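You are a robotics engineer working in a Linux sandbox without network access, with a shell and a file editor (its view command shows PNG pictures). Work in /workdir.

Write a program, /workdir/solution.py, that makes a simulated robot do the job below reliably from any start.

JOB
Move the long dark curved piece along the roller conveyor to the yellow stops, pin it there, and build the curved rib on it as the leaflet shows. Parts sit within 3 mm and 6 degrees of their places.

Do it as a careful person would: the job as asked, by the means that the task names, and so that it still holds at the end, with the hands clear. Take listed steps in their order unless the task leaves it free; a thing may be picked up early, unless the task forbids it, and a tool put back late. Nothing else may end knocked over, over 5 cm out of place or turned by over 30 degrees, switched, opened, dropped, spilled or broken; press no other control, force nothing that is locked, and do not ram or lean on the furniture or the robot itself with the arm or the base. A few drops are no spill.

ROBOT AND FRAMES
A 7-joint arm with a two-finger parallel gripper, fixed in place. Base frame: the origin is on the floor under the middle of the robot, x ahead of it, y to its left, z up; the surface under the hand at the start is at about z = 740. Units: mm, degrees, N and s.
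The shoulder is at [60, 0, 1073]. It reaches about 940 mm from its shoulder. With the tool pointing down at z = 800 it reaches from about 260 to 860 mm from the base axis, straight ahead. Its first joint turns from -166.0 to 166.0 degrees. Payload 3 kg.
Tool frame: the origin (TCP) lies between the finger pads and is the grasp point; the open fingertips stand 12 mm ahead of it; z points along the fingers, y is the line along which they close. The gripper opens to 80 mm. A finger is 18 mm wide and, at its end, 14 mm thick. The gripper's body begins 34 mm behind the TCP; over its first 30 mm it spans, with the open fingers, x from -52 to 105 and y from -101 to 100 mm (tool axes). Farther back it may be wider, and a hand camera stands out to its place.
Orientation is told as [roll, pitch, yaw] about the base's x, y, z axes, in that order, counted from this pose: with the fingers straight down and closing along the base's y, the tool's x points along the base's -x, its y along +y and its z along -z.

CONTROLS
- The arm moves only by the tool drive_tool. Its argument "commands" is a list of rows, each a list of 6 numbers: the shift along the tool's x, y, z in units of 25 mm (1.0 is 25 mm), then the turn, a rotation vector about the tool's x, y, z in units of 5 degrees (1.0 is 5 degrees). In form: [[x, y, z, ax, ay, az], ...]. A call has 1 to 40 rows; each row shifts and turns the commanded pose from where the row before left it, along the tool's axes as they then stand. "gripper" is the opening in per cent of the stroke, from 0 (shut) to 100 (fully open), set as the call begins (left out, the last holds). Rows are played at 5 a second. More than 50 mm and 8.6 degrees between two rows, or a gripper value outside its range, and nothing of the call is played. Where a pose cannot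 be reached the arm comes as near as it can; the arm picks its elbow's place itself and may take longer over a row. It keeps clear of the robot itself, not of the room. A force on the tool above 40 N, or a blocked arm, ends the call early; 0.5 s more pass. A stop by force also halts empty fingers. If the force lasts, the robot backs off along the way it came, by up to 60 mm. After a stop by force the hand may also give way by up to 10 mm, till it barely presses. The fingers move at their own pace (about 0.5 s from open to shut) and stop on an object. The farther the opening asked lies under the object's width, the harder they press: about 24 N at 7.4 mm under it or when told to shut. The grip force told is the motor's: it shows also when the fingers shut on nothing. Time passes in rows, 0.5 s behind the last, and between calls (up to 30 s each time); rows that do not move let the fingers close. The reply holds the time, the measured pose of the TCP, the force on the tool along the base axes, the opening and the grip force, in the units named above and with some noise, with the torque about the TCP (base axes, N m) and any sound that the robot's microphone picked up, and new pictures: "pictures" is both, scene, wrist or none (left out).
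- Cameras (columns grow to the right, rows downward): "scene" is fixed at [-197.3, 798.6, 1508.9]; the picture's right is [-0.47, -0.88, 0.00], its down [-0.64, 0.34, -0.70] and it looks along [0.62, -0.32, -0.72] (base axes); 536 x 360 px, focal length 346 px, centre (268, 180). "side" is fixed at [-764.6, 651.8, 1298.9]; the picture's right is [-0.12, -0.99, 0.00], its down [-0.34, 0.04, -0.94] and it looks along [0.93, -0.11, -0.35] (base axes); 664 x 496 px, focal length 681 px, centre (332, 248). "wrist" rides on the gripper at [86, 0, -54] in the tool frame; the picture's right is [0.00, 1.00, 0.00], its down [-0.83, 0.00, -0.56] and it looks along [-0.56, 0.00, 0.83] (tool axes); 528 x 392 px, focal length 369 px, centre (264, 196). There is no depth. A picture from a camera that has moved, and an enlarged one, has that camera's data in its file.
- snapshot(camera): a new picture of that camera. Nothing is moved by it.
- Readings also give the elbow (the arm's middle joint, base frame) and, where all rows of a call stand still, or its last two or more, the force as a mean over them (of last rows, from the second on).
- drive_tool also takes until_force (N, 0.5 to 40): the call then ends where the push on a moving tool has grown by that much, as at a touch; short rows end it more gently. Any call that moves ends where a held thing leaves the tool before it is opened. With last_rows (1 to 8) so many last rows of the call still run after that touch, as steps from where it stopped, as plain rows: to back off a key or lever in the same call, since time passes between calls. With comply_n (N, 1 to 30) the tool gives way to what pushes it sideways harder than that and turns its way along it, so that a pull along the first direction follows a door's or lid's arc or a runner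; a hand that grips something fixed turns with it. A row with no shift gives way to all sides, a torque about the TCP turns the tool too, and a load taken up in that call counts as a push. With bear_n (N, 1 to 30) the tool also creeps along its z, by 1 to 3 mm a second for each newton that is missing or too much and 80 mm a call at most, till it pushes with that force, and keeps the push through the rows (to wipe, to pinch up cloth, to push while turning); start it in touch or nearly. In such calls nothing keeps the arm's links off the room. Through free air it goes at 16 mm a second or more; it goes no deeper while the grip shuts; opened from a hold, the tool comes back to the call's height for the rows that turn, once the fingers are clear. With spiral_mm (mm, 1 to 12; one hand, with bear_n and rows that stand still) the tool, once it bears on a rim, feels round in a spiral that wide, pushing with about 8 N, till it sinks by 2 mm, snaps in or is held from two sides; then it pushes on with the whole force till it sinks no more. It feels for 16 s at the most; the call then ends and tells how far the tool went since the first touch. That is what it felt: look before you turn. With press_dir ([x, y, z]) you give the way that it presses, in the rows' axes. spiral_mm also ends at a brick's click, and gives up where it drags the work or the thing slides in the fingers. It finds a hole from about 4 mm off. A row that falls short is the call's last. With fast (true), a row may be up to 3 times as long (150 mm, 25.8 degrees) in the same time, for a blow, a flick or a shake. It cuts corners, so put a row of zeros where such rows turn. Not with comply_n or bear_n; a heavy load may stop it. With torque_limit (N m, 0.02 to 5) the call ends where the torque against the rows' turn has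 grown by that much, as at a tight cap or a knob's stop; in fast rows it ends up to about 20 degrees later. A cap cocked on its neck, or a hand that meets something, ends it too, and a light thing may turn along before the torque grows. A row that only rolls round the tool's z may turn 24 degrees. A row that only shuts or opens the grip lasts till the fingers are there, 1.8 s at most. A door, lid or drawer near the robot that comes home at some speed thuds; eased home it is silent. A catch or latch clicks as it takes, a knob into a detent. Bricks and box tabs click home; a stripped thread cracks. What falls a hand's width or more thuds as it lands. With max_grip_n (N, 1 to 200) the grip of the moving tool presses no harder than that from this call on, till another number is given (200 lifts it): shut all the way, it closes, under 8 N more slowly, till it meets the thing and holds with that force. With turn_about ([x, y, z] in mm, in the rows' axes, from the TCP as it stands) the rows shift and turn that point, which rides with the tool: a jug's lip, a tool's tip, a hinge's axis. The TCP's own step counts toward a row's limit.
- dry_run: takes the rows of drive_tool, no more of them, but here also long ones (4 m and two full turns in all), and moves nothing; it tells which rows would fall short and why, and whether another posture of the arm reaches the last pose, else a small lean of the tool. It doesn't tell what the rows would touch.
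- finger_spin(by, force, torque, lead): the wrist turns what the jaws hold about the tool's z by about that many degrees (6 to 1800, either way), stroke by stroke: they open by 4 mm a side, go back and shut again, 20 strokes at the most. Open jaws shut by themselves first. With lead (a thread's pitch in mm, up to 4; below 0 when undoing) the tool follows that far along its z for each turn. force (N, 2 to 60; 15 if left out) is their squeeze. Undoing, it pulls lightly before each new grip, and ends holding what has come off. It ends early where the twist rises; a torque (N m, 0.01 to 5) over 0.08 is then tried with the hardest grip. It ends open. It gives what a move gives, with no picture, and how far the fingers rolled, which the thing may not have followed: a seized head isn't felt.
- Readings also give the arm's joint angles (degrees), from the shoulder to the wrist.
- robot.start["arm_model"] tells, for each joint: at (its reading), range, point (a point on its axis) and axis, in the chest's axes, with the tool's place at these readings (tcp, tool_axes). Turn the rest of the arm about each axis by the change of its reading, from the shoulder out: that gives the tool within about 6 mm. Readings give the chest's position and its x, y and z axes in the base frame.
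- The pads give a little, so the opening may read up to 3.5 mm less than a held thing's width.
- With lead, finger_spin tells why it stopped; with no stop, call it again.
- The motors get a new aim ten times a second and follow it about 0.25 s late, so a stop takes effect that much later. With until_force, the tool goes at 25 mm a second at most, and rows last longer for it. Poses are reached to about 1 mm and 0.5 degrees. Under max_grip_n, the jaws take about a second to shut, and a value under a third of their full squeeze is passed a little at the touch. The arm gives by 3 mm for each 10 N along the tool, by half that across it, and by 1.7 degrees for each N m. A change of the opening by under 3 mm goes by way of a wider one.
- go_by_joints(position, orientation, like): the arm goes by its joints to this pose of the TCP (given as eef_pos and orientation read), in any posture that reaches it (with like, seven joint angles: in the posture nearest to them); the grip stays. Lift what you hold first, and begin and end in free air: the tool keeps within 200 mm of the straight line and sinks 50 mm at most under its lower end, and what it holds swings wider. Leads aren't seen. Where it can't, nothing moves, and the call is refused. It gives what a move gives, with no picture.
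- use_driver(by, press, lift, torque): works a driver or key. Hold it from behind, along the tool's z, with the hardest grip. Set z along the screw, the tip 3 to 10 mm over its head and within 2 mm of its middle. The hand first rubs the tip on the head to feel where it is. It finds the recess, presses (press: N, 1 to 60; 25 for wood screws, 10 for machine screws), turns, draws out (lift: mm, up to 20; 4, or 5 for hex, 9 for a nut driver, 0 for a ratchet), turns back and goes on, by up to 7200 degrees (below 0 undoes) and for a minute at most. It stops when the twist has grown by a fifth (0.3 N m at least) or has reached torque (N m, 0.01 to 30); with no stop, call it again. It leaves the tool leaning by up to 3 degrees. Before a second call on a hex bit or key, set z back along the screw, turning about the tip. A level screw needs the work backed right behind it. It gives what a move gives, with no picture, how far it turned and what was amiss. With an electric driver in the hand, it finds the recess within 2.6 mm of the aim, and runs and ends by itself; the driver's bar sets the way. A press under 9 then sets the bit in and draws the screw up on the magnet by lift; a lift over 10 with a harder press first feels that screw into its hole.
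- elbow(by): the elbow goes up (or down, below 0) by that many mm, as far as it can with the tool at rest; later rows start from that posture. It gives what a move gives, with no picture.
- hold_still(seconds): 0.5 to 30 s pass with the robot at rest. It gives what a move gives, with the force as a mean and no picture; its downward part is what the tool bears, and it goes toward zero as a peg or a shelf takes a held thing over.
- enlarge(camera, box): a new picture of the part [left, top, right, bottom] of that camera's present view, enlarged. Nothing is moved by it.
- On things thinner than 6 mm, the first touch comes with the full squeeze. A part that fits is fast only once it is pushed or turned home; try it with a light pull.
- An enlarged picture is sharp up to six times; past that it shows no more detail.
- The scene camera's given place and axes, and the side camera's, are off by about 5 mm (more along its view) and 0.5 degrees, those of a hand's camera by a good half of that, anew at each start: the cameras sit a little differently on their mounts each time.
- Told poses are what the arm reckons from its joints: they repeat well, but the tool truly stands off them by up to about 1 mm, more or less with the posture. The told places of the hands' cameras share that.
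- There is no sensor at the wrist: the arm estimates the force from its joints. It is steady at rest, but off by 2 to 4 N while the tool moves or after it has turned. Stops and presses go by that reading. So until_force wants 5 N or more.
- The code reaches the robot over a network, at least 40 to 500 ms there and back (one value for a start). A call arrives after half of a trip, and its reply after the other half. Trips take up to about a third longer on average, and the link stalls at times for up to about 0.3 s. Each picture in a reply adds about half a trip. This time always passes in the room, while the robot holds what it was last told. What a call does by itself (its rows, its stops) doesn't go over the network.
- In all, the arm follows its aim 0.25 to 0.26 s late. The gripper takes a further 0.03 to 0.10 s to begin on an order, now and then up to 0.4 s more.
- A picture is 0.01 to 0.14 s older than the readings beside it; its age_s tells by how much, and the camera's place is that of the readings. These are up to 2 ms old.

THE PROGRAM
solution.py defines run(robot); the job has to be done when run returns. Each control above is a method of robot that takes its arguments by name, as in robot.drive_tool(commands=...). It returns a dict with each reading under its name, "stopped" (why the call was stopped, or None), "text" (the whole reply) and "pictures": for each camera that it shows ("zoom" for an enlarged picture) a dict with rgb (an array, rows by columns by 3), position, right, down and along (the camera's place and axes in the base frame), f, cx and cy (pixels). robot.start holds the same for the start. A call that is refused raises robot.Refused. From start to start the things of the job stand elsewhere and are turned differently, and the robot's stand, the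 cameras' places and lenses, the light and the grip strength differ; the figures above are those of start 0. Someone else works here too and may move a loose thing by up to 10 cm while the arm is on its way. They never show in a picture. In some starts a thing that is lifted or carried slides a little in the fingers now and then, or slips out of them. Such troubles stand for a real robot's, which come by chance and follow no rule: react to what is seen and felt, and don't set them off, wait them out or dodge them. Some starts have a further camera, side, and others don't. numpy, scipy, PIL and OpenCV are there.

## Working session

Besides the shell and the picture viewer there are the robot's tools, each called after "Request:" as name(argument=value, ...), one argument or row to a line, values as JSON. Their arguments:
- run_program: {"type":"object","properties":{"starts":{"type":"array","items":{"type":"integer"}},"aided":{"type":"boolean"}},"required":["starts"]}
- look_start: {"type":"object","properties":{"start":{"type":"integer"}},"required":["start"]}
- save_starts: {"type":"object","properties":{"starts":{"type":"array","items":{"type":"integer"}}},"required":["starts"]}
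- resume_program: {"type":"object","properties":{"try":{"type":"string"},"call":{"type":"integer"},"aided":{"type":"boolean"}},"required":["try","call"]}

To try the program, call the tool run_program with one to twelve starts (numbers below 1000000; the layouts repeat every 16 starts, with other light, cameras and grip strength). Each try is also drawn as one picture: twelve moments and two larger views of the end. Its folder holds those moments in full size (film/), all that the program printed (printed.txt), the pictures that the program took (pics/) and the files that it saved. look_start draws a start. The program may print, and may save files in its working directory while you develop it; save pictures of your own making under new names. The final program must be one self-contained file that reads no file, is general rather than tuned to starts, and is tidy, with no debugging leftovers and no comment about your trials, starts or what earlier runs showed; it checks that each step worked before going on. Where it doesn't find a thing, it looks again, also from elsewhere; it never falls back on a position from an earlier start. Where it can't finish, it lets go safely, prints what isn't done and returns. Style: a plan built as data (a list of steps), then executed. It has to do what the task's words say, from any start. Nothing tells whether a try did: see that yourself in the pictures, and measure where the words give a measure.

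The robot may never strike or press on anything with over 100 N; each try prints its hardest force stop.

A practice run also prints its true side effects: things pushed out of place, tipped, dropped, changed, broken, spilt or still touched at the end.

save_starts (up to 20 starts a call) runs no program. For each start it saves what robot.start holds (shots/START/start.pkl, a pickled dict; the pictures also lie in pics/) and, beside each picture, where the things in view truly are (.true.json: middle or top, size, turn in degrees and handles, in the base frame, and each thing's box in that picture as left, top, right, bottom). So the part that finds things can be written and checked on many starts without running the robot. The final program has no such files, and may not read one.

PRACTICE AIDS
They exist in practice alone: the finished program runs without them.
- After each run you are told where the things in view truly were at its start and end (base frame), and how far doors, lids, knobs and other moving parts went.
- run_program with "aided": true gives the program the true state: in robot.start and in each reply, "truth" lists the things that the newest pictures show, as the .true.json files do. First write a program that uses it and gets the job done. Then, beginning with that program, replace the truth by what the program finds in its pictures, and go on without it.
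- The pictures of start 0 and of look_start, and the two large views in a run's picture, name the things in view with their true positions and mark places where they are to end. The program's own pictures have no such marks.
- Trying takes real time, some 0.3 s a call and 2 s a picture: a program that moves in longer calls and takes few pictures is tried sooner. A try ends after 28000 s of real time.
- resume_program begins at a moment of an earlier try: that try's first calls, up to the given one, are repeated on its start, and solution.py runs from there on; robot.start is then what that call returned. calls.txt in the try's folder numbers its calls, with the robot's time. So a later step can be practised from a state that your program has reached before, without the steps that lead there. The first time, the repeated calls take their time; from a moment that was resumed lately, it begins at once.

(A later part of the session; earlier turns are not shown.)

```bash
cd /workdir/dev; cat p1_geometry.py p2_drawing.py
```

```text
"""Builds the curved rib: slides the long piece to the stops, pins it, then fits webs, strip, lugs and eye.

Units are mm, degrees and N. A pose is a 4 x 4 matrix in the base frame unless its name says otherwise.
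"""
import collections
import copy
import functools
import itertools
from dataclasses import dataclass, field, replace

import cv2
import numpy as np
from scipy import ndimage
from scipy.optimize import least_squares
from scipy.spatial.transform import Rotation


# ---------------------------------------------------------------- poses

UP = np.array([0.0, 0.0, 1.0])


def turn(x=0.0, y=0.0, z=0.0):
    """The pose that turns by a rotation vector."""
    pose = np.eye(4)
    pose[:3, :3] = cv2.Rodrigues(np.radians(np.array([x, y, z], float)))[0]
    return pose


def shift(x=0.0, y=0.0, z=0.0):
    pose = np.eye(4)
    pose[:3, 3] = x, y, z
    return pose


def twist(six):
    return shift(*six[:3]) @ turn(*six[3:])


def untwist(pose):
    return np.r_[pose[:3, 3], Rotation.from_matrix(pose[:3, :3]).as_rotvec(degrees=True)]


def inverse(pose):
    result = np.eye(4)
    result[:3, :3] = pose[:3, :3].T
    result[:3, 3] = -pose[:3, :3].T @ pose[:3, 3]
    return result


def apply(pose, points):
    return np.asarray(points, float) @ pose[:3, :3].T + pose[:3, 3]


def apply_each(poses, points):
    """The points as each of many poses places them."""
    return points @ poses[..., :3, :3].swapaxes(-1, -2) + poses[..., None, :3, 3]


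def unit(vectors):
    return vectors / np.maximum(np.linalg.norm(vectors, axis=-1, keepdims=True), 1e-9)


def heading(vector):
    return np.degrees(np.arctan2(vector[1], vector[0]))


def angle_between(a, b):
    return np.degrees(np.arccos(np.clip(unit(a) @ unit(b), -1, 1)))


def levelled(pose):
    return shift(*pose[:3, 3]) @ turn(z=heading(pose[:3, 0]))


def raised(pose, height):
    return shift(z=height) @ pose


def apart(a, b):
    """Distance and angle between two poses."""
    six = untwist(inverse(a) @ b)
    return np.linalg.norm(six[:3]), np.linalg.norm(six[3:])


# ---------------------------------------------------------------- shapes

def rectangle(width, height, at=np.eye(4)):
    corners = np.array([[-1, -1, 0], [1, -1, 0], [1, 1, 0], [-1, 1, 0]]) * [width / 2, height / 2, 0]
    return apply(at, corners)[:, :2]


def arc(radius, start, end, x=0.0, y=0.0, count=25):
    angles = np.radians(np.linspace(start, end, count))
    return np.c_[x + radius * np.cos(angles), y + radius * np.sin(angles)]


def circle(radius, x=0.0, y=0.0):
    return arc(radius, 0, 360, x, y, 37)[:-1]


class Box:
    """A block that is only in the way; a shape is a list of boxes and prisms."""
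    edges = np.zeros((0, 13))
    frame = np.eye(4)

    def __init__(self, x0, x1, y0, y1, z0, z1):
        self.low, self.high = np.array([x0, y0, z0], float), np.array([x1, y1, z1], float)

    def holds(self, point):
        return np.all((self.low < point) & (point < self.high))

    def crossing(self, eye, points):
        """The rays from the points to the eye, and the shares of them at which they enter and leave the block."""
        rays = eye - points
        rays[np.abs(rays) < 1e-6] = 1e-6
        first, second = (self.low + 0.1 - points) / rays, (self.high - 0.1 - points) / rays
        enter = np.maximum(np.minimum(first, second).max(1), 0.7 / np.linalg.norm(rays, axis=1))
        return rays, enter, np.minimum(np.maximum(first, second).min(1), 1)

    def hides(self, eye, points):
        _, enter, leave = self.crossing(eye, points)
        return leave > enter

    def skin(self, spacing):
        axes = [np.linspace(a, b, int((b - a) / spacing) + 2) for a, b in zip(self.low, self.high)]
        points = np.array(list(itertools.product(*axes)))
        return points[((points == self.low) | (points == self.high)).any(1)]


class Prism(Box):
    """An outline with holes, drawn out along the z of `frame`.

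    `edges` names the edges that are sharp enough to be looked for: top rim, bottom rim, sides.
    """
    CELL = 0.25

    def __init__(self, outline, z0, z1, holes=(), edges="tbs", spacing=1.5, frame=np.eye(4)):
        self.loops = [np.asarray(outline, float)] + [hole[::-1] for hole in holes]
        self.frame = frame
        self.low, self.high = np.r_[self.loops[0].min(0) - 1, z0], np.r_[self.loops[0].max(0) + 1, z1]
        self.mask = np.zeros(np.ceil((self.high - self.low) / self.CELL).astype(int)[1::-1], np.uint8)
        for index, loop in enumerate(self.loops):
            cells = np.round(((loop - self.low[:2]) / self.CELL - 0.5) * 16).astype(np.int32)
            cv2.fillPoly(self.mask, [cells], int(index == 0), shift=4)
        self.mask = cv2.erode(self.mask, np.ones((3, 3), np.uint8))
        self.edges = self.edge_rows(edges, spacing)

    def edge_rows(self, edges, spacing):
        """Rows of point, tangent, the normals of both faces, and 1 where the faces meet smoothly."""
        rows = [np.zeros((0, 13))]
        heights = np.arange(self.low[2] + 1.2, self.high[2] - 1.1, spacing)
        for loop in self.loops:
            steps = np.roll(loop, -1, 0) - loop
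            normals = unit(np.c_[steps[:, 1], -steps[:, 0], np.zeros(len(loop))])
            for start, step, normal, before in zip(loop, steps, normals, np.roll(normals, 1, 0)):
                count = max(1, int(np.linalg.norm(step) / spacing))
                along = start + np.outer((np.arange(count) + 0.5) / count, step)
                for letter, z, face in (("t", self.high[2], 1), ("b", self.low[2], -1)):
                    if letter in edges:
                        rest = np.r_[z, unit(step), 0, normal, 0, 0, face, 0]
                        rows.append(np.c_[along, np.tile(rest, (count, 1))])
                if "s" in edges:
                    rest = np.r_[0, 0, 1, normal, before, normal @ before > 0.8]
                    rows.append(np.c_[np.tile(start, (len(heights), 1)), heights, np.tile(rest, (len(heights), 1))])
        rows = np.vstack(rows)
        directions = rows[:, 3:12].reshape(-1, 3) @ self.frame[:3, :3].T
        return np.c_[apply(self.frame, rows[:, :3]), directions.reshape(-1, 9), rows[:, 12]]

    def hides(self, eye, points):
        rays, enter, leave = self.crossing(eye, points)
        through = np.flatnonzero(leave > enter)
        shares = enter[through, None] + (leave - enter)[through, None] * np.linspace(0, 1, 16)
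        spots = points[through, None, :2] + shares[..., None] * rays[through, None, :2]
        cells = np.clip(((spots - self.low[:2]) / self.CELL).astype(int), 0, np.array(self.mask.shape[::-1]) - 1)
        hidden = np.zeros(len(points), bool)
        hidden[through] = self.mask[cells[..., 1], cells[..., 0]].any(1)
        return hidden

    def skin(self, spacing):
        ring = self.loops[0]
        ring = np.vstack([np.linspace(a, b, int(np.linalg.norm(b - a) / spacing) + 1, endpoint=False)
                          for a, b in zip(ring, np.roll(ring, -1, 0))])
        levels = np.linspace(self.low[2], self.high[2], int((self.high[2] - self.low[2]) / spacing) + 2)
        stride = round(spacing / self.CELL)
        face = np.argwhere(self.mask[::stride, ::stride])[:, ::-1] * stride * self.CELL + self.low[:2]
        return apply(self.frame, [[x, y, z] for x, y in ring for z in levels]
                     + [[x, y, z] for x, y in face for z in levels[[0, -1]]])


def skin(shape, spacing):
    """Points all over a shape."""
    return np.vstack([solid.skin(spacing) for solid in shape])


# ---------------------------------------------------------------- the hand

DOWN = turn(y=180)
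CAMERA_IN_TOOL = shift(86.1, 0, -54.2) @ turn(y=-34.23) @ turn(z=90)
SHOULDER = np.array([60.0, 0.0, 1073.0])
FINGER = [Prism([[0, -7], [8, -8], [12, -22], [12, -36], [25, -36], [25, -22], [14, -9], [14, 11.5], [0, 11.5]],
                -9, 9, edges="", frame=turn(z=90) @ turn(x=90))]
HAND_BODY = [Box(-20, 20, -102, 102, -110, -34), Box(-55, -32, -14, 14, -88, -44), Box(74, 110, -15, 15, -90, -49),
             Box(30, 74, -6, 6, -110, -72), Box(-50, 50, -50, 50, -260, -110)]
FINGER_SKIN, BODY_SKIN = skin(FINGER, 4.0), skin(HAND_BODY, 8.0)
PAD_HALF_WIDTH, PAD_END, FINGER_END = 9.0, 11.5, 14.0


def finger_poses(width):
    return [turn(z=angle) @ shift(y=width / 2) for angle in (0, 180)]


def hand_points(*widths):
    """Points all over the hand, with the fingers at each of these openings."""
    return np.vstack([BODY_SKIN] + [apply(pose, FINGER_SKIN) for width in widths for pose in finger_poses(width)])


# ---------------------------------------------------------------- the station and its parts
# The station's frame lies on the fit-up plate, midway between its pin holes; x runs with the conveyor.
# A part's frame has z upward as the part is fitted, from the face that it then rests on.

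RADIUS = 450.0
THICK = 8.0
TABLE, TABLE_EDGE = -48.0, -279.0
TABLE_HEIGHT = 740.0
WEB_ARCS, LUG_ARCS, PIN_ARCS = (-96, -32, 32, 96), (-64, 0, 64), (-156, 156)


def on_arc(length, z=0.0):
    """The pose on the rib's middle line, so far along it from its centre."""
    return shift(y=-RADIUS) @ turn(z=-np.degrees(length / RADIUS)) @ shift(y=RADIUS, z=z)


def band(half_length, holes):
    half = np.degrees(half_length / RADIUS)
    outline = np.vstack([arc(RADIUS + 17, 90 - half, 90 + half, y=-RADIUS, count=61),
                         arc(RADIUS - 17, 90 + half, 90 - half, y=-RADIUS, count=61)])
    slots = [rectangle(6.5, 18.5, on_arc(length)) for length in WEB_ARCS]
    return [Prism(outline, 0, THICK, slots + holes, spacing=1.8)]


def upright_plate(top, hole):
    """A plate with a tab under it, from its outline above the shoulders."""
    tab = [[-17, 0], [-9, 0], [-9, -6.5], [9, -6.5], [9, 0], [17, 0]]
    return [Prism(np.vstack([tab, top]), -3, 3, [hole], frame=turn(x=90))]


LONG_SHAPE = band(175, [circle(5.2, *on_arc(length)[:2, 3]) for length in PIN_ARCS])
STRIP_SHAPE = band(116, [rectangle(18.5, 6.5, on_arc(length)) for length in LUG_ARCS])
WEB_SHAPE = upright_plate([[17, 40], [9, 40], [9, 46.5], [-9, 46.5], [-9, 40], [-17, 40]], circle(7, 0, 20))
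LUG_SHAPE = upright_plate(arc(17, 0, 180, y=16), circle(5.5, 0, 16))
EYE_SHAPE = upright_plate(arc(17, 0, 180, y=34), circle(10, 0, 34))
PIN_SHAPE = [Prism(circle(9.45), 0, 27.3), Prism(circle(4.9), -14, 0, edges="s"), Prism(circle(2.5), -20, -14, edges="")]

STOPS = [(-130.0, 32.3), (130.0, 32.3), (176.9, -9.5)]
LONG_SEAT = shift(y=-on_arc(PIN_ARCS[0])[1, 3])
FIT_UP_PLATE = [Prism(rectangle(390, 130.4, shift(y=10.7)), -8, 0, [circle(5.15, x) for x in (-152.9, 152.9)], "t", 6.0)
                ] + [Prism(circle(5.7, x, y), 0, 7.7) for x, y in STOPS]
FURNITURE = [Box(-800, 475, TABLE_EDGE, 440, -80, TABLE),
             Box(-640, 209, -59, 80, TABLE, -4), Box(-635, 195, -55, 76, -24, 0), Box(-640, 209, -75, 97, TABLE, -45),
             Box(-287, -103, -181, -138, TABLE, -37.5), Box(-299, -91, -181, -138, TABLE, -45),
             Box(-59, 69, -181, -138, TABLE, -37.5), Box(-71, 81, -181, -138, TABLE, -45),
             Box(137, 213, -173, -137, TABLE, -24), Box(123, 227, -173, -137, TABLE, -45),
             Box(-533, -517, -190, -120, TABLE, -36), Box(-413, -397, -190, -120, TABLE, -36),
             ] + [Box(x - 5, x + 5, y - 5, y + 5, 0, 7.7) for x, y in STOPS]
LEAFLET_STAND = [Box(-430, 140, y, 440, TABLE, TABLE + 1.8 * (y - 100)) for y in range(140, 280, 20)]


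class Ground:
    """The heights of the furniture and of the given parts over the bench, each widened by a margin."""
    CORNER = np.array([-900, -400])
    SIZE = np.array([1500, 900])

    def __init__(self, station, parts, margin):
        self.back = inverse(station)
        heights = np.full(self.SIZE, -TABLE_HEIGHT, np.float32)
        for box in FURNITURE + LEAFLET_STAND:
            (x0, y0), (x1, y1) = self.cells(box.low), self.cells(box.high)
            heights[x0:x1, y0:y1] = np.maximum(heights[x0:x1, y0:y1], box.high[2])
        for part in parts:
            points = apply(self.back @ part.pose, part.kind.fine_skin)
            np.maximum.at(heights, self.cells(points), points[:, 2])
        self.heights = cv2.dilate(heights, np.ones((2 * margin + 1, 2 * margin + 1), np.uint8))

    def cells(self, points):
        return tuple(np.clip(points[..., k] - self.CORNER[k], 0, self.SIZE[k] - 1).astype(int) for k in (0, 1))

    def grid(self, height):
        """A grid of points at that height over all that stands on the bench."""
        points = np.dstack(np.meshgrid(np.arange(-760, 460, 4.0), np.arange(-276, 140, 4.0), 0))
        points[..., 2] = self.heights[self.cells(points)] + height
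        return apply(inverse(self.back), points)

    def gap(self, poses, points):
        """For each pose, how far the points that ride with it could go down before they meet something."""
        placed = apply_each(self.back @ np.asarray(poses), points)
        return (placed[..., 2] - self.heights[self.cells(placed)]).min(-1)


LANDMARKS = [("yellow", (x, y, 5.0)) for x, y in STOPS] + [
    ("yellow", (4.7, -159.5, -11.0)), ("red", (-41.3, -159.5, -20.0)), ("red", (50.7, -159.5, -20.0))]


@dataclass
class Rest:
    """A way for a part to rest on a level surface: its pose there and its outline as seen from above."""
    pose: np.ndarray
    outline: tuple
    turns: float = 360.0


def resting(shape, pose, turns=360.0):
    edges = np.vstack([solid.edges for solid in shape])
    rises = (edges[:, 6:12].reshape(-1, 2, 3) @ pose[2, :3]).T
    flat = np.abs(edges[:, 3:6] @ pose[2, :3]) < 0.5
    rim = np.where(edges[:, 12] > 0, (rises[0] > 0) ^ (rises[1] > 0), (rises.max(0) > 0.05) & (rises.min(0) < 0.5))
    edges = edges[flat & rim]
    return Rest(pose, (apply(pose, edges[:, :3]), edges[:, 3:6] @ pose[:3, :3].T), turns)


@dataclass
class Grip:
    """A way to hold a part: the tool's pose in the part's frame, the width held and how much it is disliked.

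    The hand comes down open by `play` more than the width. With `feel` it goes on till it touches.
    """
    tool: np.ndarray
    width: float
    cost: float
    feel: bool = False
    play: float = 14.0


def grips(places, spins, leans, width):
    """All grips at these (pose, cost) places, turned about the upright and leaning about the closing line."""
    return [Grip(place @ turn(z=spin) @ turn(y=lean) @ DOWN, width, cost + abs(lean) / 10)
            for (place, cost), spin, lean in itertools.product(places, spins, leans)]


def low_grips(rest, heights, width):
    """Grips on an upright part that lies on its side: the hand leans toward its top, a pad's corner all but down."""
    result = []
    for height, lean, side in itertools.product(heights, (50, 44, 38, 30), (-1, 1)):
        x, y, _ = apply(rest.pose, [0, 0, height])
        tool = (shift(x, y, 1.5) @ turn(z=heading(rest.pose[:3, 2])) @ turn(y=lean) @ turn(z=90 + 90 * side) @ DOWN
                @ shift(-side * PAD_HALF_WIDTH, 0, -PAD_END))
        result.append(Grip(inverse(rest.pose) @ tool, width, 4 + (50 - lean) / 10 + abs(height - heights[0]) / 3, True))
    return result


TUMBLED, TILTED = (9, 9, 9, 100, 100, 100), (7, 7, 7, 20, 6, 3)


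@dataclass(eq=False)
class Kind:
    """A kind of part.

    core: points well inside it. tab: how deep it goes into its seat. alike: turns that leave
    it looking the same. rests: the first is how it is laid down, its top toward -y. racks: the slots that hold it.
    areas: where loose ones are first looked for. levels: the heights of what it may lie on. sight: from how far
    it is looked at. scatter: how far it may be shifted and turned from where it seems to be.
    pitch: the length after which its slots repeat.
    """
    name: str
    shape: list
    colour: str
    core: np.ndarray
    tab: float
    grips: list
    alike: list
    rests: list
    racks: tuple = ()
    areas: tuple = ()
    levels: tuple = (TABLE + 2, 2.0, 55.0)
    sight: float = 200.0
    scatter: tuple = TUMBLED
    pitch: float = 0.0

    def skin(self):
        return skin(self.shape, 4.0)

    def fine_skin(self):
        return skin(self.shape, 1.0)

    def centre(self):
        return self.skin.mean(0)

    def all_grips(self):
        return [replace(grip, tool=spin @ grip.tool) for grip in self.grips for spin in self.alike]

    def distance(self, a, b):
        """How far a part of this kind has to move from one pose to look as it does in the other."""
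        return min(np.linalg.norm(apply(a, self.core) - apply(b @ spin, self.core), axis=1).max()
                   for spin in self.alike)


def plate_core(xs, zs):
    return np.array(list(itertools.product(xs, [0], zs)), float)


def band_core(half_length):
    return np.array([apply(on_arc(length), [0, y, THICK / 2]) for length in range(-half_length, half_length + 1, 10)
                     for y in (-13, 13)])


def lying(shape, middle, half_thickness=3.0, turns=360.0):
    return resting(shape, shift(z=half_thickness) @ turn(x=90) @ shift(z=-middle), turns)


def in_rack(*places):
    return tuple(shift(x, -159.5, -37.3) @ turn(z=90) for x in places)


LEANS = (0, -6, 6, -12, 12, -18, 18, -24, 24, -34, 34, -45, 45)
HALF_TURNS = [turn(z=0), turn(z=180)]
END_FOR_END = shift(z=40) @ turn(x=180)
LYING_PIN, LYING_WEB = lying(PIN_SHAPE, 12, 9.45), lying(WEB_SHAPE, 20, turns=180.0)
LYING_LUG, LYING_EYE = lying(LUG_SHAPE, 14), lying(EYE_SHAPE, 20)
PIN_CORE = np.array([[x, y, z] for x, y in circle(6)[::6] for z in (4, 13, 23)])

LONG = Kind("long curved piece", LONG_SHAPE, "", band_core(170), 0.0,
            grips([(on_arc(length, 14), abs(length) / 40) for length in range(-160, 161, 20)], (0, 180), (0,), 34.0),
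            [np.eye(4)], [resting(LONG_SHAPE, np.eye(4))], areas=[(-420, 0, 0)], levels=(0.0, TABLE),
            sight=280, scatter=TILTED, pitch=64)
PIN = Kind("locating pin", PIN_SHAPE, "blue", PIN_CORE, 20.0,
           grips([(shift(z=14), 0), (shift(z=19), 1), (shift(z=25), 3)], (0,), (0, -10, 10, -20, 20, -32, 32), 19.0)
           + low_grips(LYING_PIN, (14, 18), 19.0),
           [turn(z=angle) for angle in range(0, 360, 15)],
           [LYING_PIN, resting(PIN_SHAPE, shift(z=20), 10.0), resting(PIN_SHAPE, shift(z=27.3) @ turn(x=180), 10.0)],
           areas=[(-30, -160, TABLE), (170, -160, TABLE)], levels=(TABLE + 2, 0.0))
WEB = Kind("web plate", WEB_SHAPE, "", plate_core((-13, -10, 10, 13), (4, 12, 20, 28, 36)), 7.5,
           grips([(shift(z=24), 0), (shift(z=32), 2)], (90,), LEANS, 34.0)
           + grips([(shift(z=24), 3), (shift(z=35), 4)], (0,), LEANS, 6.0) + low_grips(LYING_WEB, (26, 33), 34.0),
           HALF_TURNS + [END_FOR_END @ spin for spin in HALF_TURNS], [LYING_WEB],
           racks=in_rack(-126.3, -172.3, -218.3, -264.3))
STRIP = Kind("short curved strip", STRIP_SHAPE, "", band_core(110), 7.5,
             grips([(on_arc(length, z), abs(length) / 5 + z / 3) for length in (0, -10, 10, -20, 20)
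                    for z in (3, 8, 11, 13.3)], (0, 180), LEANS, 34.0),
             [np.eye(4)], [resting(STRIP_SHAPE, np.eye(4))], areas=[(-460, -160, TABLE)],
             levels=(TABLE + 6, 2.0, 54.0), sight=240, scatter=TILTED, pitch=64)
LUG = Kind("fixing lug", LUG_SHAPE, "red", plate_core((-12, -9, 9, 12), (4, 10, 16, 23)), 7.5,
           grips([(shift(z=16), 0), (shift(z=21), 1)], (0,), LEANS, 6.0)
           + grips([(shift(z=19), 3)], (90,), LEANS, 34.0) + low_grips(LYING_LUG, (14, 16), 34.0),
           HALF_TURNS, [LYING_LUG], racks=in_rack(-41.3, 50.7))
EYE = Kind("lifting eye", EYE_SHAPE, "yellow", plate_core((-13.5, 13.5), (4, 12, 20, 28, 36)), 7.5,
           grips([(shift(z=24), 0), (shift(z=30), 1)], (0,), LEANS, 6.0)
           + grips([(shift(z=24), 3)], (90,), LEANS, 34.0) + low_grips(LYING_EYE, (20, 27), 34.0),
           HALF_TURNS, [LYING_EYE], racks=in_rack(4.7))
KINDS = (LONG, PIN, WEB, STRIP, LUG, EYE)
```

```bash
cd /workdir/dev; cat p3_vision.py
```

```text
# ---------------------------------------------------------------- pictures

DIRECTIONS = 12
# Rounds of a scatter search: poses tried, share of the spread, its limit, reach of an edge, edge points, poses kept.
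SCATTERINGS = ((30000, 1.0, 180, 6.0, 100, 300), (9000, 0.35, 8, 4.0, 150, 150),
               (5000, 0.15, 4, 2.5, 250, 80), (3000, 0.06, 2, 1.5, 320, 500))


class View:
    """A picture with its camera. `mount` is the correction of the told camera pose, in the camera's axes."""

    def __init__(self, picture, mount=np.eye(4), width=80.0):
        self.told = np.eye(4)
        self.told[:3] = np.array([picture[key] for key in ("right", "down", "along", "position")], float).T
        self.told[:3, :3] = Rotation.from_matrix(self.told[:3, :3]).as_matrix()
        self.pose = self.told @ mount
        self.f, self.centre = picture["f"], np.array([picture["cx"], picture["cy"]])
        self.rgb = white_balanced(cv2.GaussianBlur(np.asarray(picture["rgb"], np.float32), (0, 0), 0.7))
        self.size = np.array(self.rgb.shape[1::-1])
        self.tool = self.told @ inverse(CAMERA_IN_TOOL)
        self.fingers = [(FINGER, self.tool @ pose) for pose in finger_poses(width)]

    def project(self, points, pose=None):
        local = apply(inverse(self.pose if pose is None else pose), points)
        return self.centre + self.f * local[..., :2] / np.maximum(local[..., 2:], 1.0)

    def on_level(self, pixels, z):
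        """Where the rays through these pixels meet a level plane."""
        pixels = np.asarray(pixels, float)
        rays = np.concatenate([(pixels - self.centre) / self.f, np.ones(pixels.shape[:-1] + (1,))], -1)
        rays = rays @ self.pose[:3, :3].T
        return self.pose[:3, 3] + rays * (z - self.pose[2, 3]) / np.minimum(rays[..., 2:], -1e-3)

    def shows(self, pixels, margin=3):
        return ((pixels > margin) & (pixels < self.size - margin)).all(-1)

    def read(self, image, pixels):
        """The image's values at a two-dimensional array of pixels."""
        return cv2.remap(image, (pixels - 0.5).astype(np.float32), None, cv2.INTER_LINEAR,
                         borderMode=cv2.BORDER_REPLICATE)

    def edge_maps(self):
        """For each of a number of directions, the picture's edges that run that way."""
        doubled = doubled_slope(self.rgb)
        slope = 100 * np.sqrt(doubled)
        edges = cv2.Canny(slope.real.astype(np.int16), slope.imag.astype(np.int16), 120, 200, L2gradient=True) > 0
        directions = np.linspace(0, 2 * np.pi, DIRECTIONS, endpoint=False)[:, None, None]
        return edges & (np.cos(np.angle(-doubled) - directions) > 0.85)

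    def edge_distances(self):
        return np.minimum([cv2.distanceTransform(np.uint8(~edges), cv2.DIST_L2, 5) for edges in self.edge_maps], 50)

    def off_axis(self, point):
        return angle_between(self.pose[:3, 2], point - self.pose[:3, 3])

    def covered(self, points, radius):
        """The pixels near these points."""
        pixels = self.project(points)
        mask = np.zeros(self.size[::-1], np.uint8)
        mask[tuple(pixels[self.shows(pixels, 0)].astype(int).T[::-1])] = 1
        return widened(mask, radius) > 0

    def news(self, earlier, explained):
        """The view with only the edges that an earlier one from the same place lacks, away from the explained points."""
        there = earlier.project(self.on_level(np.dstack(np.meshgrid(*map(np.arange, self.size))) + 0.5, TABLE_HEIGHT + 20))
        old, new = np.log(earlier.read(earlier.rgb, there) + 20), np.log(self.rgb + 20)
        new -= np.median(new - old, axis=(0, 1))
        change = np.maximum(new - widened(old, 1), -widened(-old, 1) - new).max(2)
        kept = [edges & (earlier.read(widened(np.uint8(former), 2), there) > 0)
                for edges, former in zip(self.edge_maps, earlier.edge_maps)]
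        fingers = np.vstack([apply(pose, FINGER_SKIN) for _, pose in self.fingers])
        view = copy.copy(self)
        view.edge_maps = (self.edge_maps & (widened(change, 2) > 0.1) & ~np.any(kept, 0) & earlier.shows(there)
                          & ~self.covered(explained, 3) & ~self.covered(fingers, 14))
        return view


def white_balanced(rgb):
    """The picture without the colour cast that its nearly grey pixels have."""
    pixels = rgb[::4, ::4].reshape(-1, 3) + 1
    greys = np.vstack([pixels[pixels.max(1) < 1.35 * pixels.min(1)], np.ones(3, np.float32)])
    return rgb / np.median(greys / greys.mean(1, keepdims=True), axis=0)


def widened(image, radius):
    return cv2.dilate(image, np.ones((2 * radius + 1, 2 * radius + 1), np.uint8))


def doubled_slope(rgb):
    """The square of the contrast's slope as a complex number, which is the same for both senses of an edge."""
    slope = np.gradient(rgb, axis=1) + 1j * np.gradient(rgb, axis=0)
    return (slope ** 2).sum(2) * (40 / (rgb.mean(2) + 25)) ** 2


def hidden_from(view, points, others):
    hidden = np.zeros(len(points), bool)
    for shape, pose in others:
        for solid in shape:
            back = inverse(pose @ solid.frame)
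            hidden |= solid.hides(apply(back, view.pose[:3, 3]), apply(back, points))
    return hidden


def visible_edges(view, shape, pose, others=()):
    """Points and tangents, in the shape's frame, of the edges that the view should show."""
    edges = np.vstack([solid.edges for solid in shape])
    sight = apply(inverse(pose), view.pose[:3, 3]) - edges[:, :3]
    first, second = (sight * edges[:, 6:9]).sum(1) > 0, (sight * edges[:, 9:12]).sum(1) > 0
    edges = edges[np.where(edges[:, 12] > 0, first ^ second, first | second)]
    edges = edges[view.shows(view.project(apply(pose, edges[:, :3])))]
    edges = edges[~hidden_from(view, apply(pose, edges[:, :3]), [(shape, pose)] + list(others))]
    return edges[:, :3], edges[:, 3:6]


def edge_normals(view, points, tangents):
    pixels = view.project(points)
    along = unit(view.project(points + 0.2 * tangents) - pixels)
    return pixels, along[..., ::-1] * [1, -1]


def match_edges(view, points, tangents, reach):
    """For each model point, the picture's edge across it within `reach` pixels.

    Gives its pixel, its normal (toward the brighter side) and a weight.
    """
    pixels, normals = edge_normals(view, points, tangents)
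    steps = np.arange(-np.ceil(reach) - 1.5, np.ceil(reach) + 1.6, 0.5)
    line = pixels[:, None] + steps[None, :, None] * normals[:, None]
    along = normals[:, None, ::-1] * [1, -1]
    profile = sum(view.read(view.rgb, line + k * along) for k in (-1.2, 0, 1.2)) / 3
    slope = np.linalg.norm(profile[:, 2:] - profile[:, :-2], axis=2)
    before, here, after = slope[:, :-2], slope[:, 1:-1], slope[:, 2:]
    steps = steps[2:-2]
    contrast = 40 * here / (profile[:, 2:-2].mean(2) + 25)
    peaks = (here >= before) & (here > after) & (contrast > 1.2)
    merit = peaks * np.sqrt(np.minimum(contrast, 12)) * np.exp(-0.5 * (steps / (0.6 * reach)) ** 2)
    best = np.arange(len(points)), merit.argmax(1)
    bend = np.minimum(before[best] - 2 * here[best] + after[best], -1e-6)
    offset = steps[best[1]] + np.clip(0.25 * (before[best] - after[best]) / bend, -0.5, 0.5)
    rising = (profile[:, 4:] - profile[:, :-4]).sum(2)[best] > 0
    return (pixels + offset[:, None] * normals, np.where(rising[:, None], normals, -normals),
            peaks[best] * np.minimum(contrast[best] / 5, 1))


def solve_edges(arrange, spread, reaches, guess=0.0):
    """Finds the unknowns that lay the models' edges on the pictures' edges.

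    arrange(unknowns) lists (view, camera pose, shape, pose, others); `spread` is how far each unknown may be
    from zero. One more unknown takes up the fraction of a pixel by which bright faces look too large.
    Gives the unknowns, the share of edge points that found their edge, and the number of points.
    """
    spread = np.r_[spread, 0.5]
    free = np.flatnonzero(spread > 0)
    unknowns = np.r_[np.zeros(len(spread) - 1) + guess, 0.0]
    errors = weights = np.zeros(0)
    for reach in reaches:
        matches = []
        for view, camera, shape, pose, others in arrange(unknowns[:-1]):
            view.pose = camera
            points, tangents = visible_edges(view, shape, pose, others)
            if len(points):
                matches.append((points,) + match_edges(view, apply(pose, points), tangents @ pose[:3, :3].T, reach))
            else:
                matches.append((points, np.zeros((0, 2)), np.zeros((0, 2)), np.zeros(0)))
        weights = np.concatenate([match[3] for match in matches])
        if len(weights) < 10:
            return unknowns[:-1], 0.0, len(weights)

        def residuals(values):
            return np.concatenate([((view.project(apply(pose, points), camera) - found) * normals).sum(1)
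                                   for (view, camera, _, pose, _), (points, found, normals, _)
                                   in zip(arrange(values[:-1]), matches)]) + values[-1]

        errors = residuals(unknowns)
        slopes = np.array([residuals(unknowns + 0.01 * np.eye(len(spread))[k]) - errors for k in free]).T / 0.01
        for scale in (0.6, 0.35, 0.2, 0.2):
            trust = weights / (1 + (errors / max(scale * reach, 0.4)) ** 2) ** 2 / max(1.0, reach / 2) ** 2
            step = np.linalg.solve((slopes.T * trust) @ slopes + np.diag(spread[free] ** -2),
                                   -(slopes.T * trust) @ errors - unknowns[free] / spread[free] ** 2)
            unknowns[free] += step
            errors = errors + slopes @ step
    return unknowns[:-1], float(np.mean((weights > 0) & (np.abs(errors) < 0.9))), len(weights)


def fit_pose(shape, pose, views, spread, others=(), reach=3.0, about=None):
    """Lays a shape on its edges in the views, from a guess that is within `reach` mm.

    `spread` is how far the guess may be off along and about the axes of the pose `about` (else its own).
    Gives the pose and the share of its visible edges that were found.
    """
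    about = pose if about is None else about
    rest = inverse(about) @ pose
    scale = np.mean([view.f / np.linalg.norm(view.pose[:3, 3] - pose[:3, 3]) for view in views])
    reaches = np.geomspace(max(reach * scale, 2.0), 1.6, 5)

    def arrange(six):
        return [(view, view.pose, shape, about @ twist(six) @ rest, list(others) + view.fingers) for view in views]

    six, support, count = solve_edges(arrange, spread, np.r_[reaches, 1.6])
    return about @ twist(six) @ rest, support * min(1.0, count / 30)


def edge_scores(view, edges, poses, reach):
    """For each of many poses, how near the edges that face the camera come to like edges of the picture."""
    local = (inverse(view.pose) @ poses).astype(np.float32)
    points = apply_each(local, edges[:, :3])
    eyes = -(local[:, None, :3, 3] @ local[:, :3, :3])[:, 0]
    first, second = (eyes @ normals.T > (normals * edges[:, :3]).sum(1) for normals in (edges[:, 6:9], edges[:, 9:12]))
    flat = points[..., :2] / points[..., 2:]
    pixels = view.centre + view.f * flat
    seen = np.where(edges[:, 12] > 0, first ^ second, first | second) & view.shows(pixels)
    tangents = (edges[:, 3:6] @ local[:, :3, :3].swapaxes(1, 2))[seen]
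    runs = tangents[:, :2] - flat[seen] * tangents[:, 2:]
    direction = np.round(np.arctan2(runs[:, 1], runs[:, 0]) * DIRECTIONS / np.pi).astype(int) % DIRECTIONS
    column, row = pixels[seen].astype(int).T
    misses = view.edge_distances[direction, row, column] * points[seen, 2] / view.f
    return np.bincount(np.nonzero(seen)[0], np.maximum(0, 1 - misses / reach), len(poses)) / (seen.sum(1) + 5)


def scatter_search(kind, pose, views, spread, about, ground=None):
    """The few poses that suit the views best among many that are scattered round a guess, ever more narrowly.

    `spread` is as for fit_pose. With a ground, the first ones are made to rest on it.
    """
    random = np.random.default_rng(len(views))
    edges = random.permutation(np.vstack([solid.edges for solid in kind.shape]).astype(np.float32))
    poses = pose[None]
    for count, share, most, reach, points, kept in SCATTERINGS:
        noise = random.normal(size=(count, 6)) * np.minimum(np.multiply(spread, share), most)
        moves = np.tile(np.eye(4), (count, 1, 1))
        moves[:, :3, :3], moves[:, :3, 3] = Rotation.from_rotvec(noise[:, 3:], degrees=True).as_matrix(), noise[:, :3]
        poses = about @ moves @ inverse(about) @ poses[random.integers(len(poses), size=count)]
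        if ground and share == 1.0:
            poses[:, 2, 3] -= ground.gap(poses, edges[:points, :3])
        poses = poses[np.argsort(-sum(edge_scores(view, edges[:points], poses, reach) for view in views))[:kept]]
    distinct = []
    for pose in poses:
        if len(distinct) < 3 and all(kind.distance(pose, other) > 4 for other in distinct):
            distinct.append(pose)
    return distinct


def busiest_places(views, colour, grid, size):
    """The points of a grid at which the views have most edges within about that size, the busiest first.

    With a colour, only edges beside that colour count.
    """
    total, count = 0.0, 0.5
    for view in views:
        pixels, edges = view.project(grid), np.float32(view.edge_maps.any(0))
        if colour:
            edges *= widened(np.uint8(colour_masks(view.rgb)[colour]), 3)
        density = cv2.GaussianBlur(edges, (0, 0), size * view.f / (view.pose[2, 3] - TABLE_HEIGHT))
        total, count = total + view.read(density, pixels) * view.shows(pixels, 10), count + view.shows(pixels, 10)
    density = total / count
    peaks = (density == ndimage.maximum_filter(density, 11)) & (density > (0.005 if colour else 0.012))
    return grid[peaks][np.argsort(-density[peaks])]


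def colour_masks(rgb):
    """Where the colours are the yellow, the red and the blue of the painted parts."""
    red, green, blue = np.moveaxis(rgb + 6.0, -1, 0)
    return {"yellow": (red > 1.9 * blue) & (green > 1.55 * blue) & (red > 70),
            "red": (red > 1.5 * green) & (red > 1.5 * blue) & (green < 1.35 * blue),
            "blue": (blue > 1.6 * red) & (green > 1.25 * red)}


def blob_centres(mask):
    count, _, stats, centres = cv2.connectedComponentsWithStats(mask.astype(np.uint8))
    return centres[1:][stats[1:, cv2.CC_STAT_AREA] >= 3] + 0.5


def station_in(view):
    """The station's pose from its yellow stops and painted parts, and how many of them are seen there."""
    masks = colour_masks(view.rgb)
    seen = [view.on_level(blob_centres(masks[colour]), TABLE_HEIGHT - TABLE + point[2])[:, :2] for colour, point in LANDMARKS]
    model = np.array([point[:2] for _, point in LANDMARKS])
    best, best_score = None, 0.0
    for i, j in itertools.combinations([k for k in range(len(seen)) if len(seen[k])], 2):
        span = model[j] - model[i]
        for a, b in itertools.product(seen[i], seen[j]):
            if abs(np.linalg.norm(b - a) - np.linalg.norm(span)) > 14:
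                continue
            pose = (shift(*(a + b) / 2, TABLE_HEIGHT - TABLE) @ turn(z=heading(b - a) - heading(span))
                    @ shift(*-(model[i] + model[j]) / 2))
            places = apply(pose, np.c_[model, np.zeros(len(model))])[:, :2]
            misses = [np.linalg.norm(blobs - place, axis=1).min() for blobs, place in zip(seen, places) if len(blobs)]
            score = sum(max(0.0, 1 - (miss / 20) ** 2) for miss in misses)
            if score > best_score:
                best, best_score = pose, score
    return best, best_score


def calibrate(views, station):
    """The camera's mount and the station's pose that suit all these views, and how well the worst view then fits."""
    spread = np.array([3, 3, 3, 0.5, 0.5, 0.5, 5, 5, 5, 1e-3, 1e-3, 1])
    stops = np.array([[x, y, 5.0] for x, y in STOPS])
    sighted = []
    for view in views:
        blobs = blob_centres(colour_masks(view.rgb)["yellow"])
        for stop, pixel in zip(stops, view.project(apply(station, stops))):
            misses = np.linalg.norm(blobs - pixel, axis=1)
            if view.shows(pixel, 30) and (misses < 40).any():
                sighted.append((view, stop, blobs[misses.argmin()]))

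    def stop_misses(unknowns):
        misses = [view.project(apply(station @ twist(unknowns[6:]), stop), view.told @ twist(unknowns[:6])) - blob
                  for view, stop, blob in sighted]
        return np.concatenate(misses + [unknowns / spread])

    def arrange(unknowns):
        return [(view, view.told @ twist(unknowns[:6]), FIT_UP_PLATE, station @ twist(unknowns[6:]), view.fingers)
                for view in views]

    rough = least_squares(stop_misses, np.zeros(12), loss="soft_l1", x_scale=spread).x
    unknowns, _, _ = solve_edges(arrange, spread, (6, 5, 4, 3, 2, 1.6, 1.6), rough)
    worst = min(solve_edges(lambda _: [scene], [], [2.0])[1] for scene in arrange(unknowns))
    return twist(unknowns[:6]), station @ twist(unknowns[6:]), worst


def colour_share(view, kind, pose, others):
    """The share of the part, as far as it is in sight, that has the kind's colour."""
    points = apply(pose, kind.core)
    points = points[view.shows(view.project(points))]
    points = points[~hidden_from(view, points, list(others) + view.fingers)]
    if len(points) < 3:
        return 0.0
    masks = colour_masks(view.read(view.rgb, view.project(points)[None]))
    return float(np.mean(masks[kind.colour] if kind.colour else ~np.any(list(masks.values()), axis=0)))


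def outline_matches(view, kind, rest, level, count=4):
    """Likely poses of a part that rests on a level surface, by the match of its outline from above."""
    points, tangents = rest.outline
    radius = np.linalg.norm(points[:, :2], axis=1).max()
    cell = 1.0 if radius < 60 else 2.0
    height = level + points[:, 2].mean()
    frame = view.on_level(view.size * [[0, 0], [1, 0], [0, 1], [1, 1]], height)[:, :2]
    corner = np.maximum(frame.min(0), view.pose[:2, 3] - 450)
    far_corner = np.minimum(frame.max(0), view.pose[:2, 3] + 450)
    x, y = np.meshgrid(np.arange(corner[0], far_corner[0], cell), np.arange(corner[1], far_corner[1], cell))
    pixels = view.project(np.dstack([x, y, np.full(x.shape, height)]))
    flat = cv2.GaussianBlur(view.read(view.rgb, pixels), (0, 0), 0.8)
    doubled = doubled_slope(flat) * view.shows(pixels)
    doubled = doubled / (np.abs(doubled) + 1.0)
    doubled = cv2.GaussianBlur(np.dstack([doubled.real, doubled.imag]).astype(np.float32), (0, 0), 0.8)
    size = int(radius / cell) + 2
    best, best_angle = np.full(x.shape, -1.0), np.zeros(x.shape)
    for angle in np.arange(0, rest.turns, min(10.0, np.degrees(2.5 * cell / radius))):
        spin = turn(z=angle)
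        cells = np.round(apply(spin, points)[:, :2] / cell).astype(int) + size
        across = -(apply(spin, tangents)[:, :2] @ [1, 1j]) ** 2
        score = 0.0
        for channel, values in enumerate((across.real, across.imag)):
            kernel = np.zeros((2 * size + 1, 2 * size + 1), np.float32)
            np.add.at(kernel, (cells[:, 1], cells[:, 0]), values / len(points))
            score = score + cv2.filter2D(doubled[..., channel], -1, kernel, borderType=cv2.BORDER_CONSTANT)
        best_angle[score > best] = angle
        best = np.maximum(best, score)
    if kind.colour:
        best *= cv2.blur(colour_masks(flat)[kind.colour].astype(np.float32), (15, 15)) > 0.3
    rows, columns = np.nonzero((best == ndimage.maximum_filter(best, 15)) & (best > 0.22))
    order = np.argsort(-best[rows, columns])[:count]
    return [shift(x[r, c], y[r, c], level) @ turn(z=best_angle[r, c]) @ rest.pose
            for r, c in zip(rows[order], columns[order])]
```

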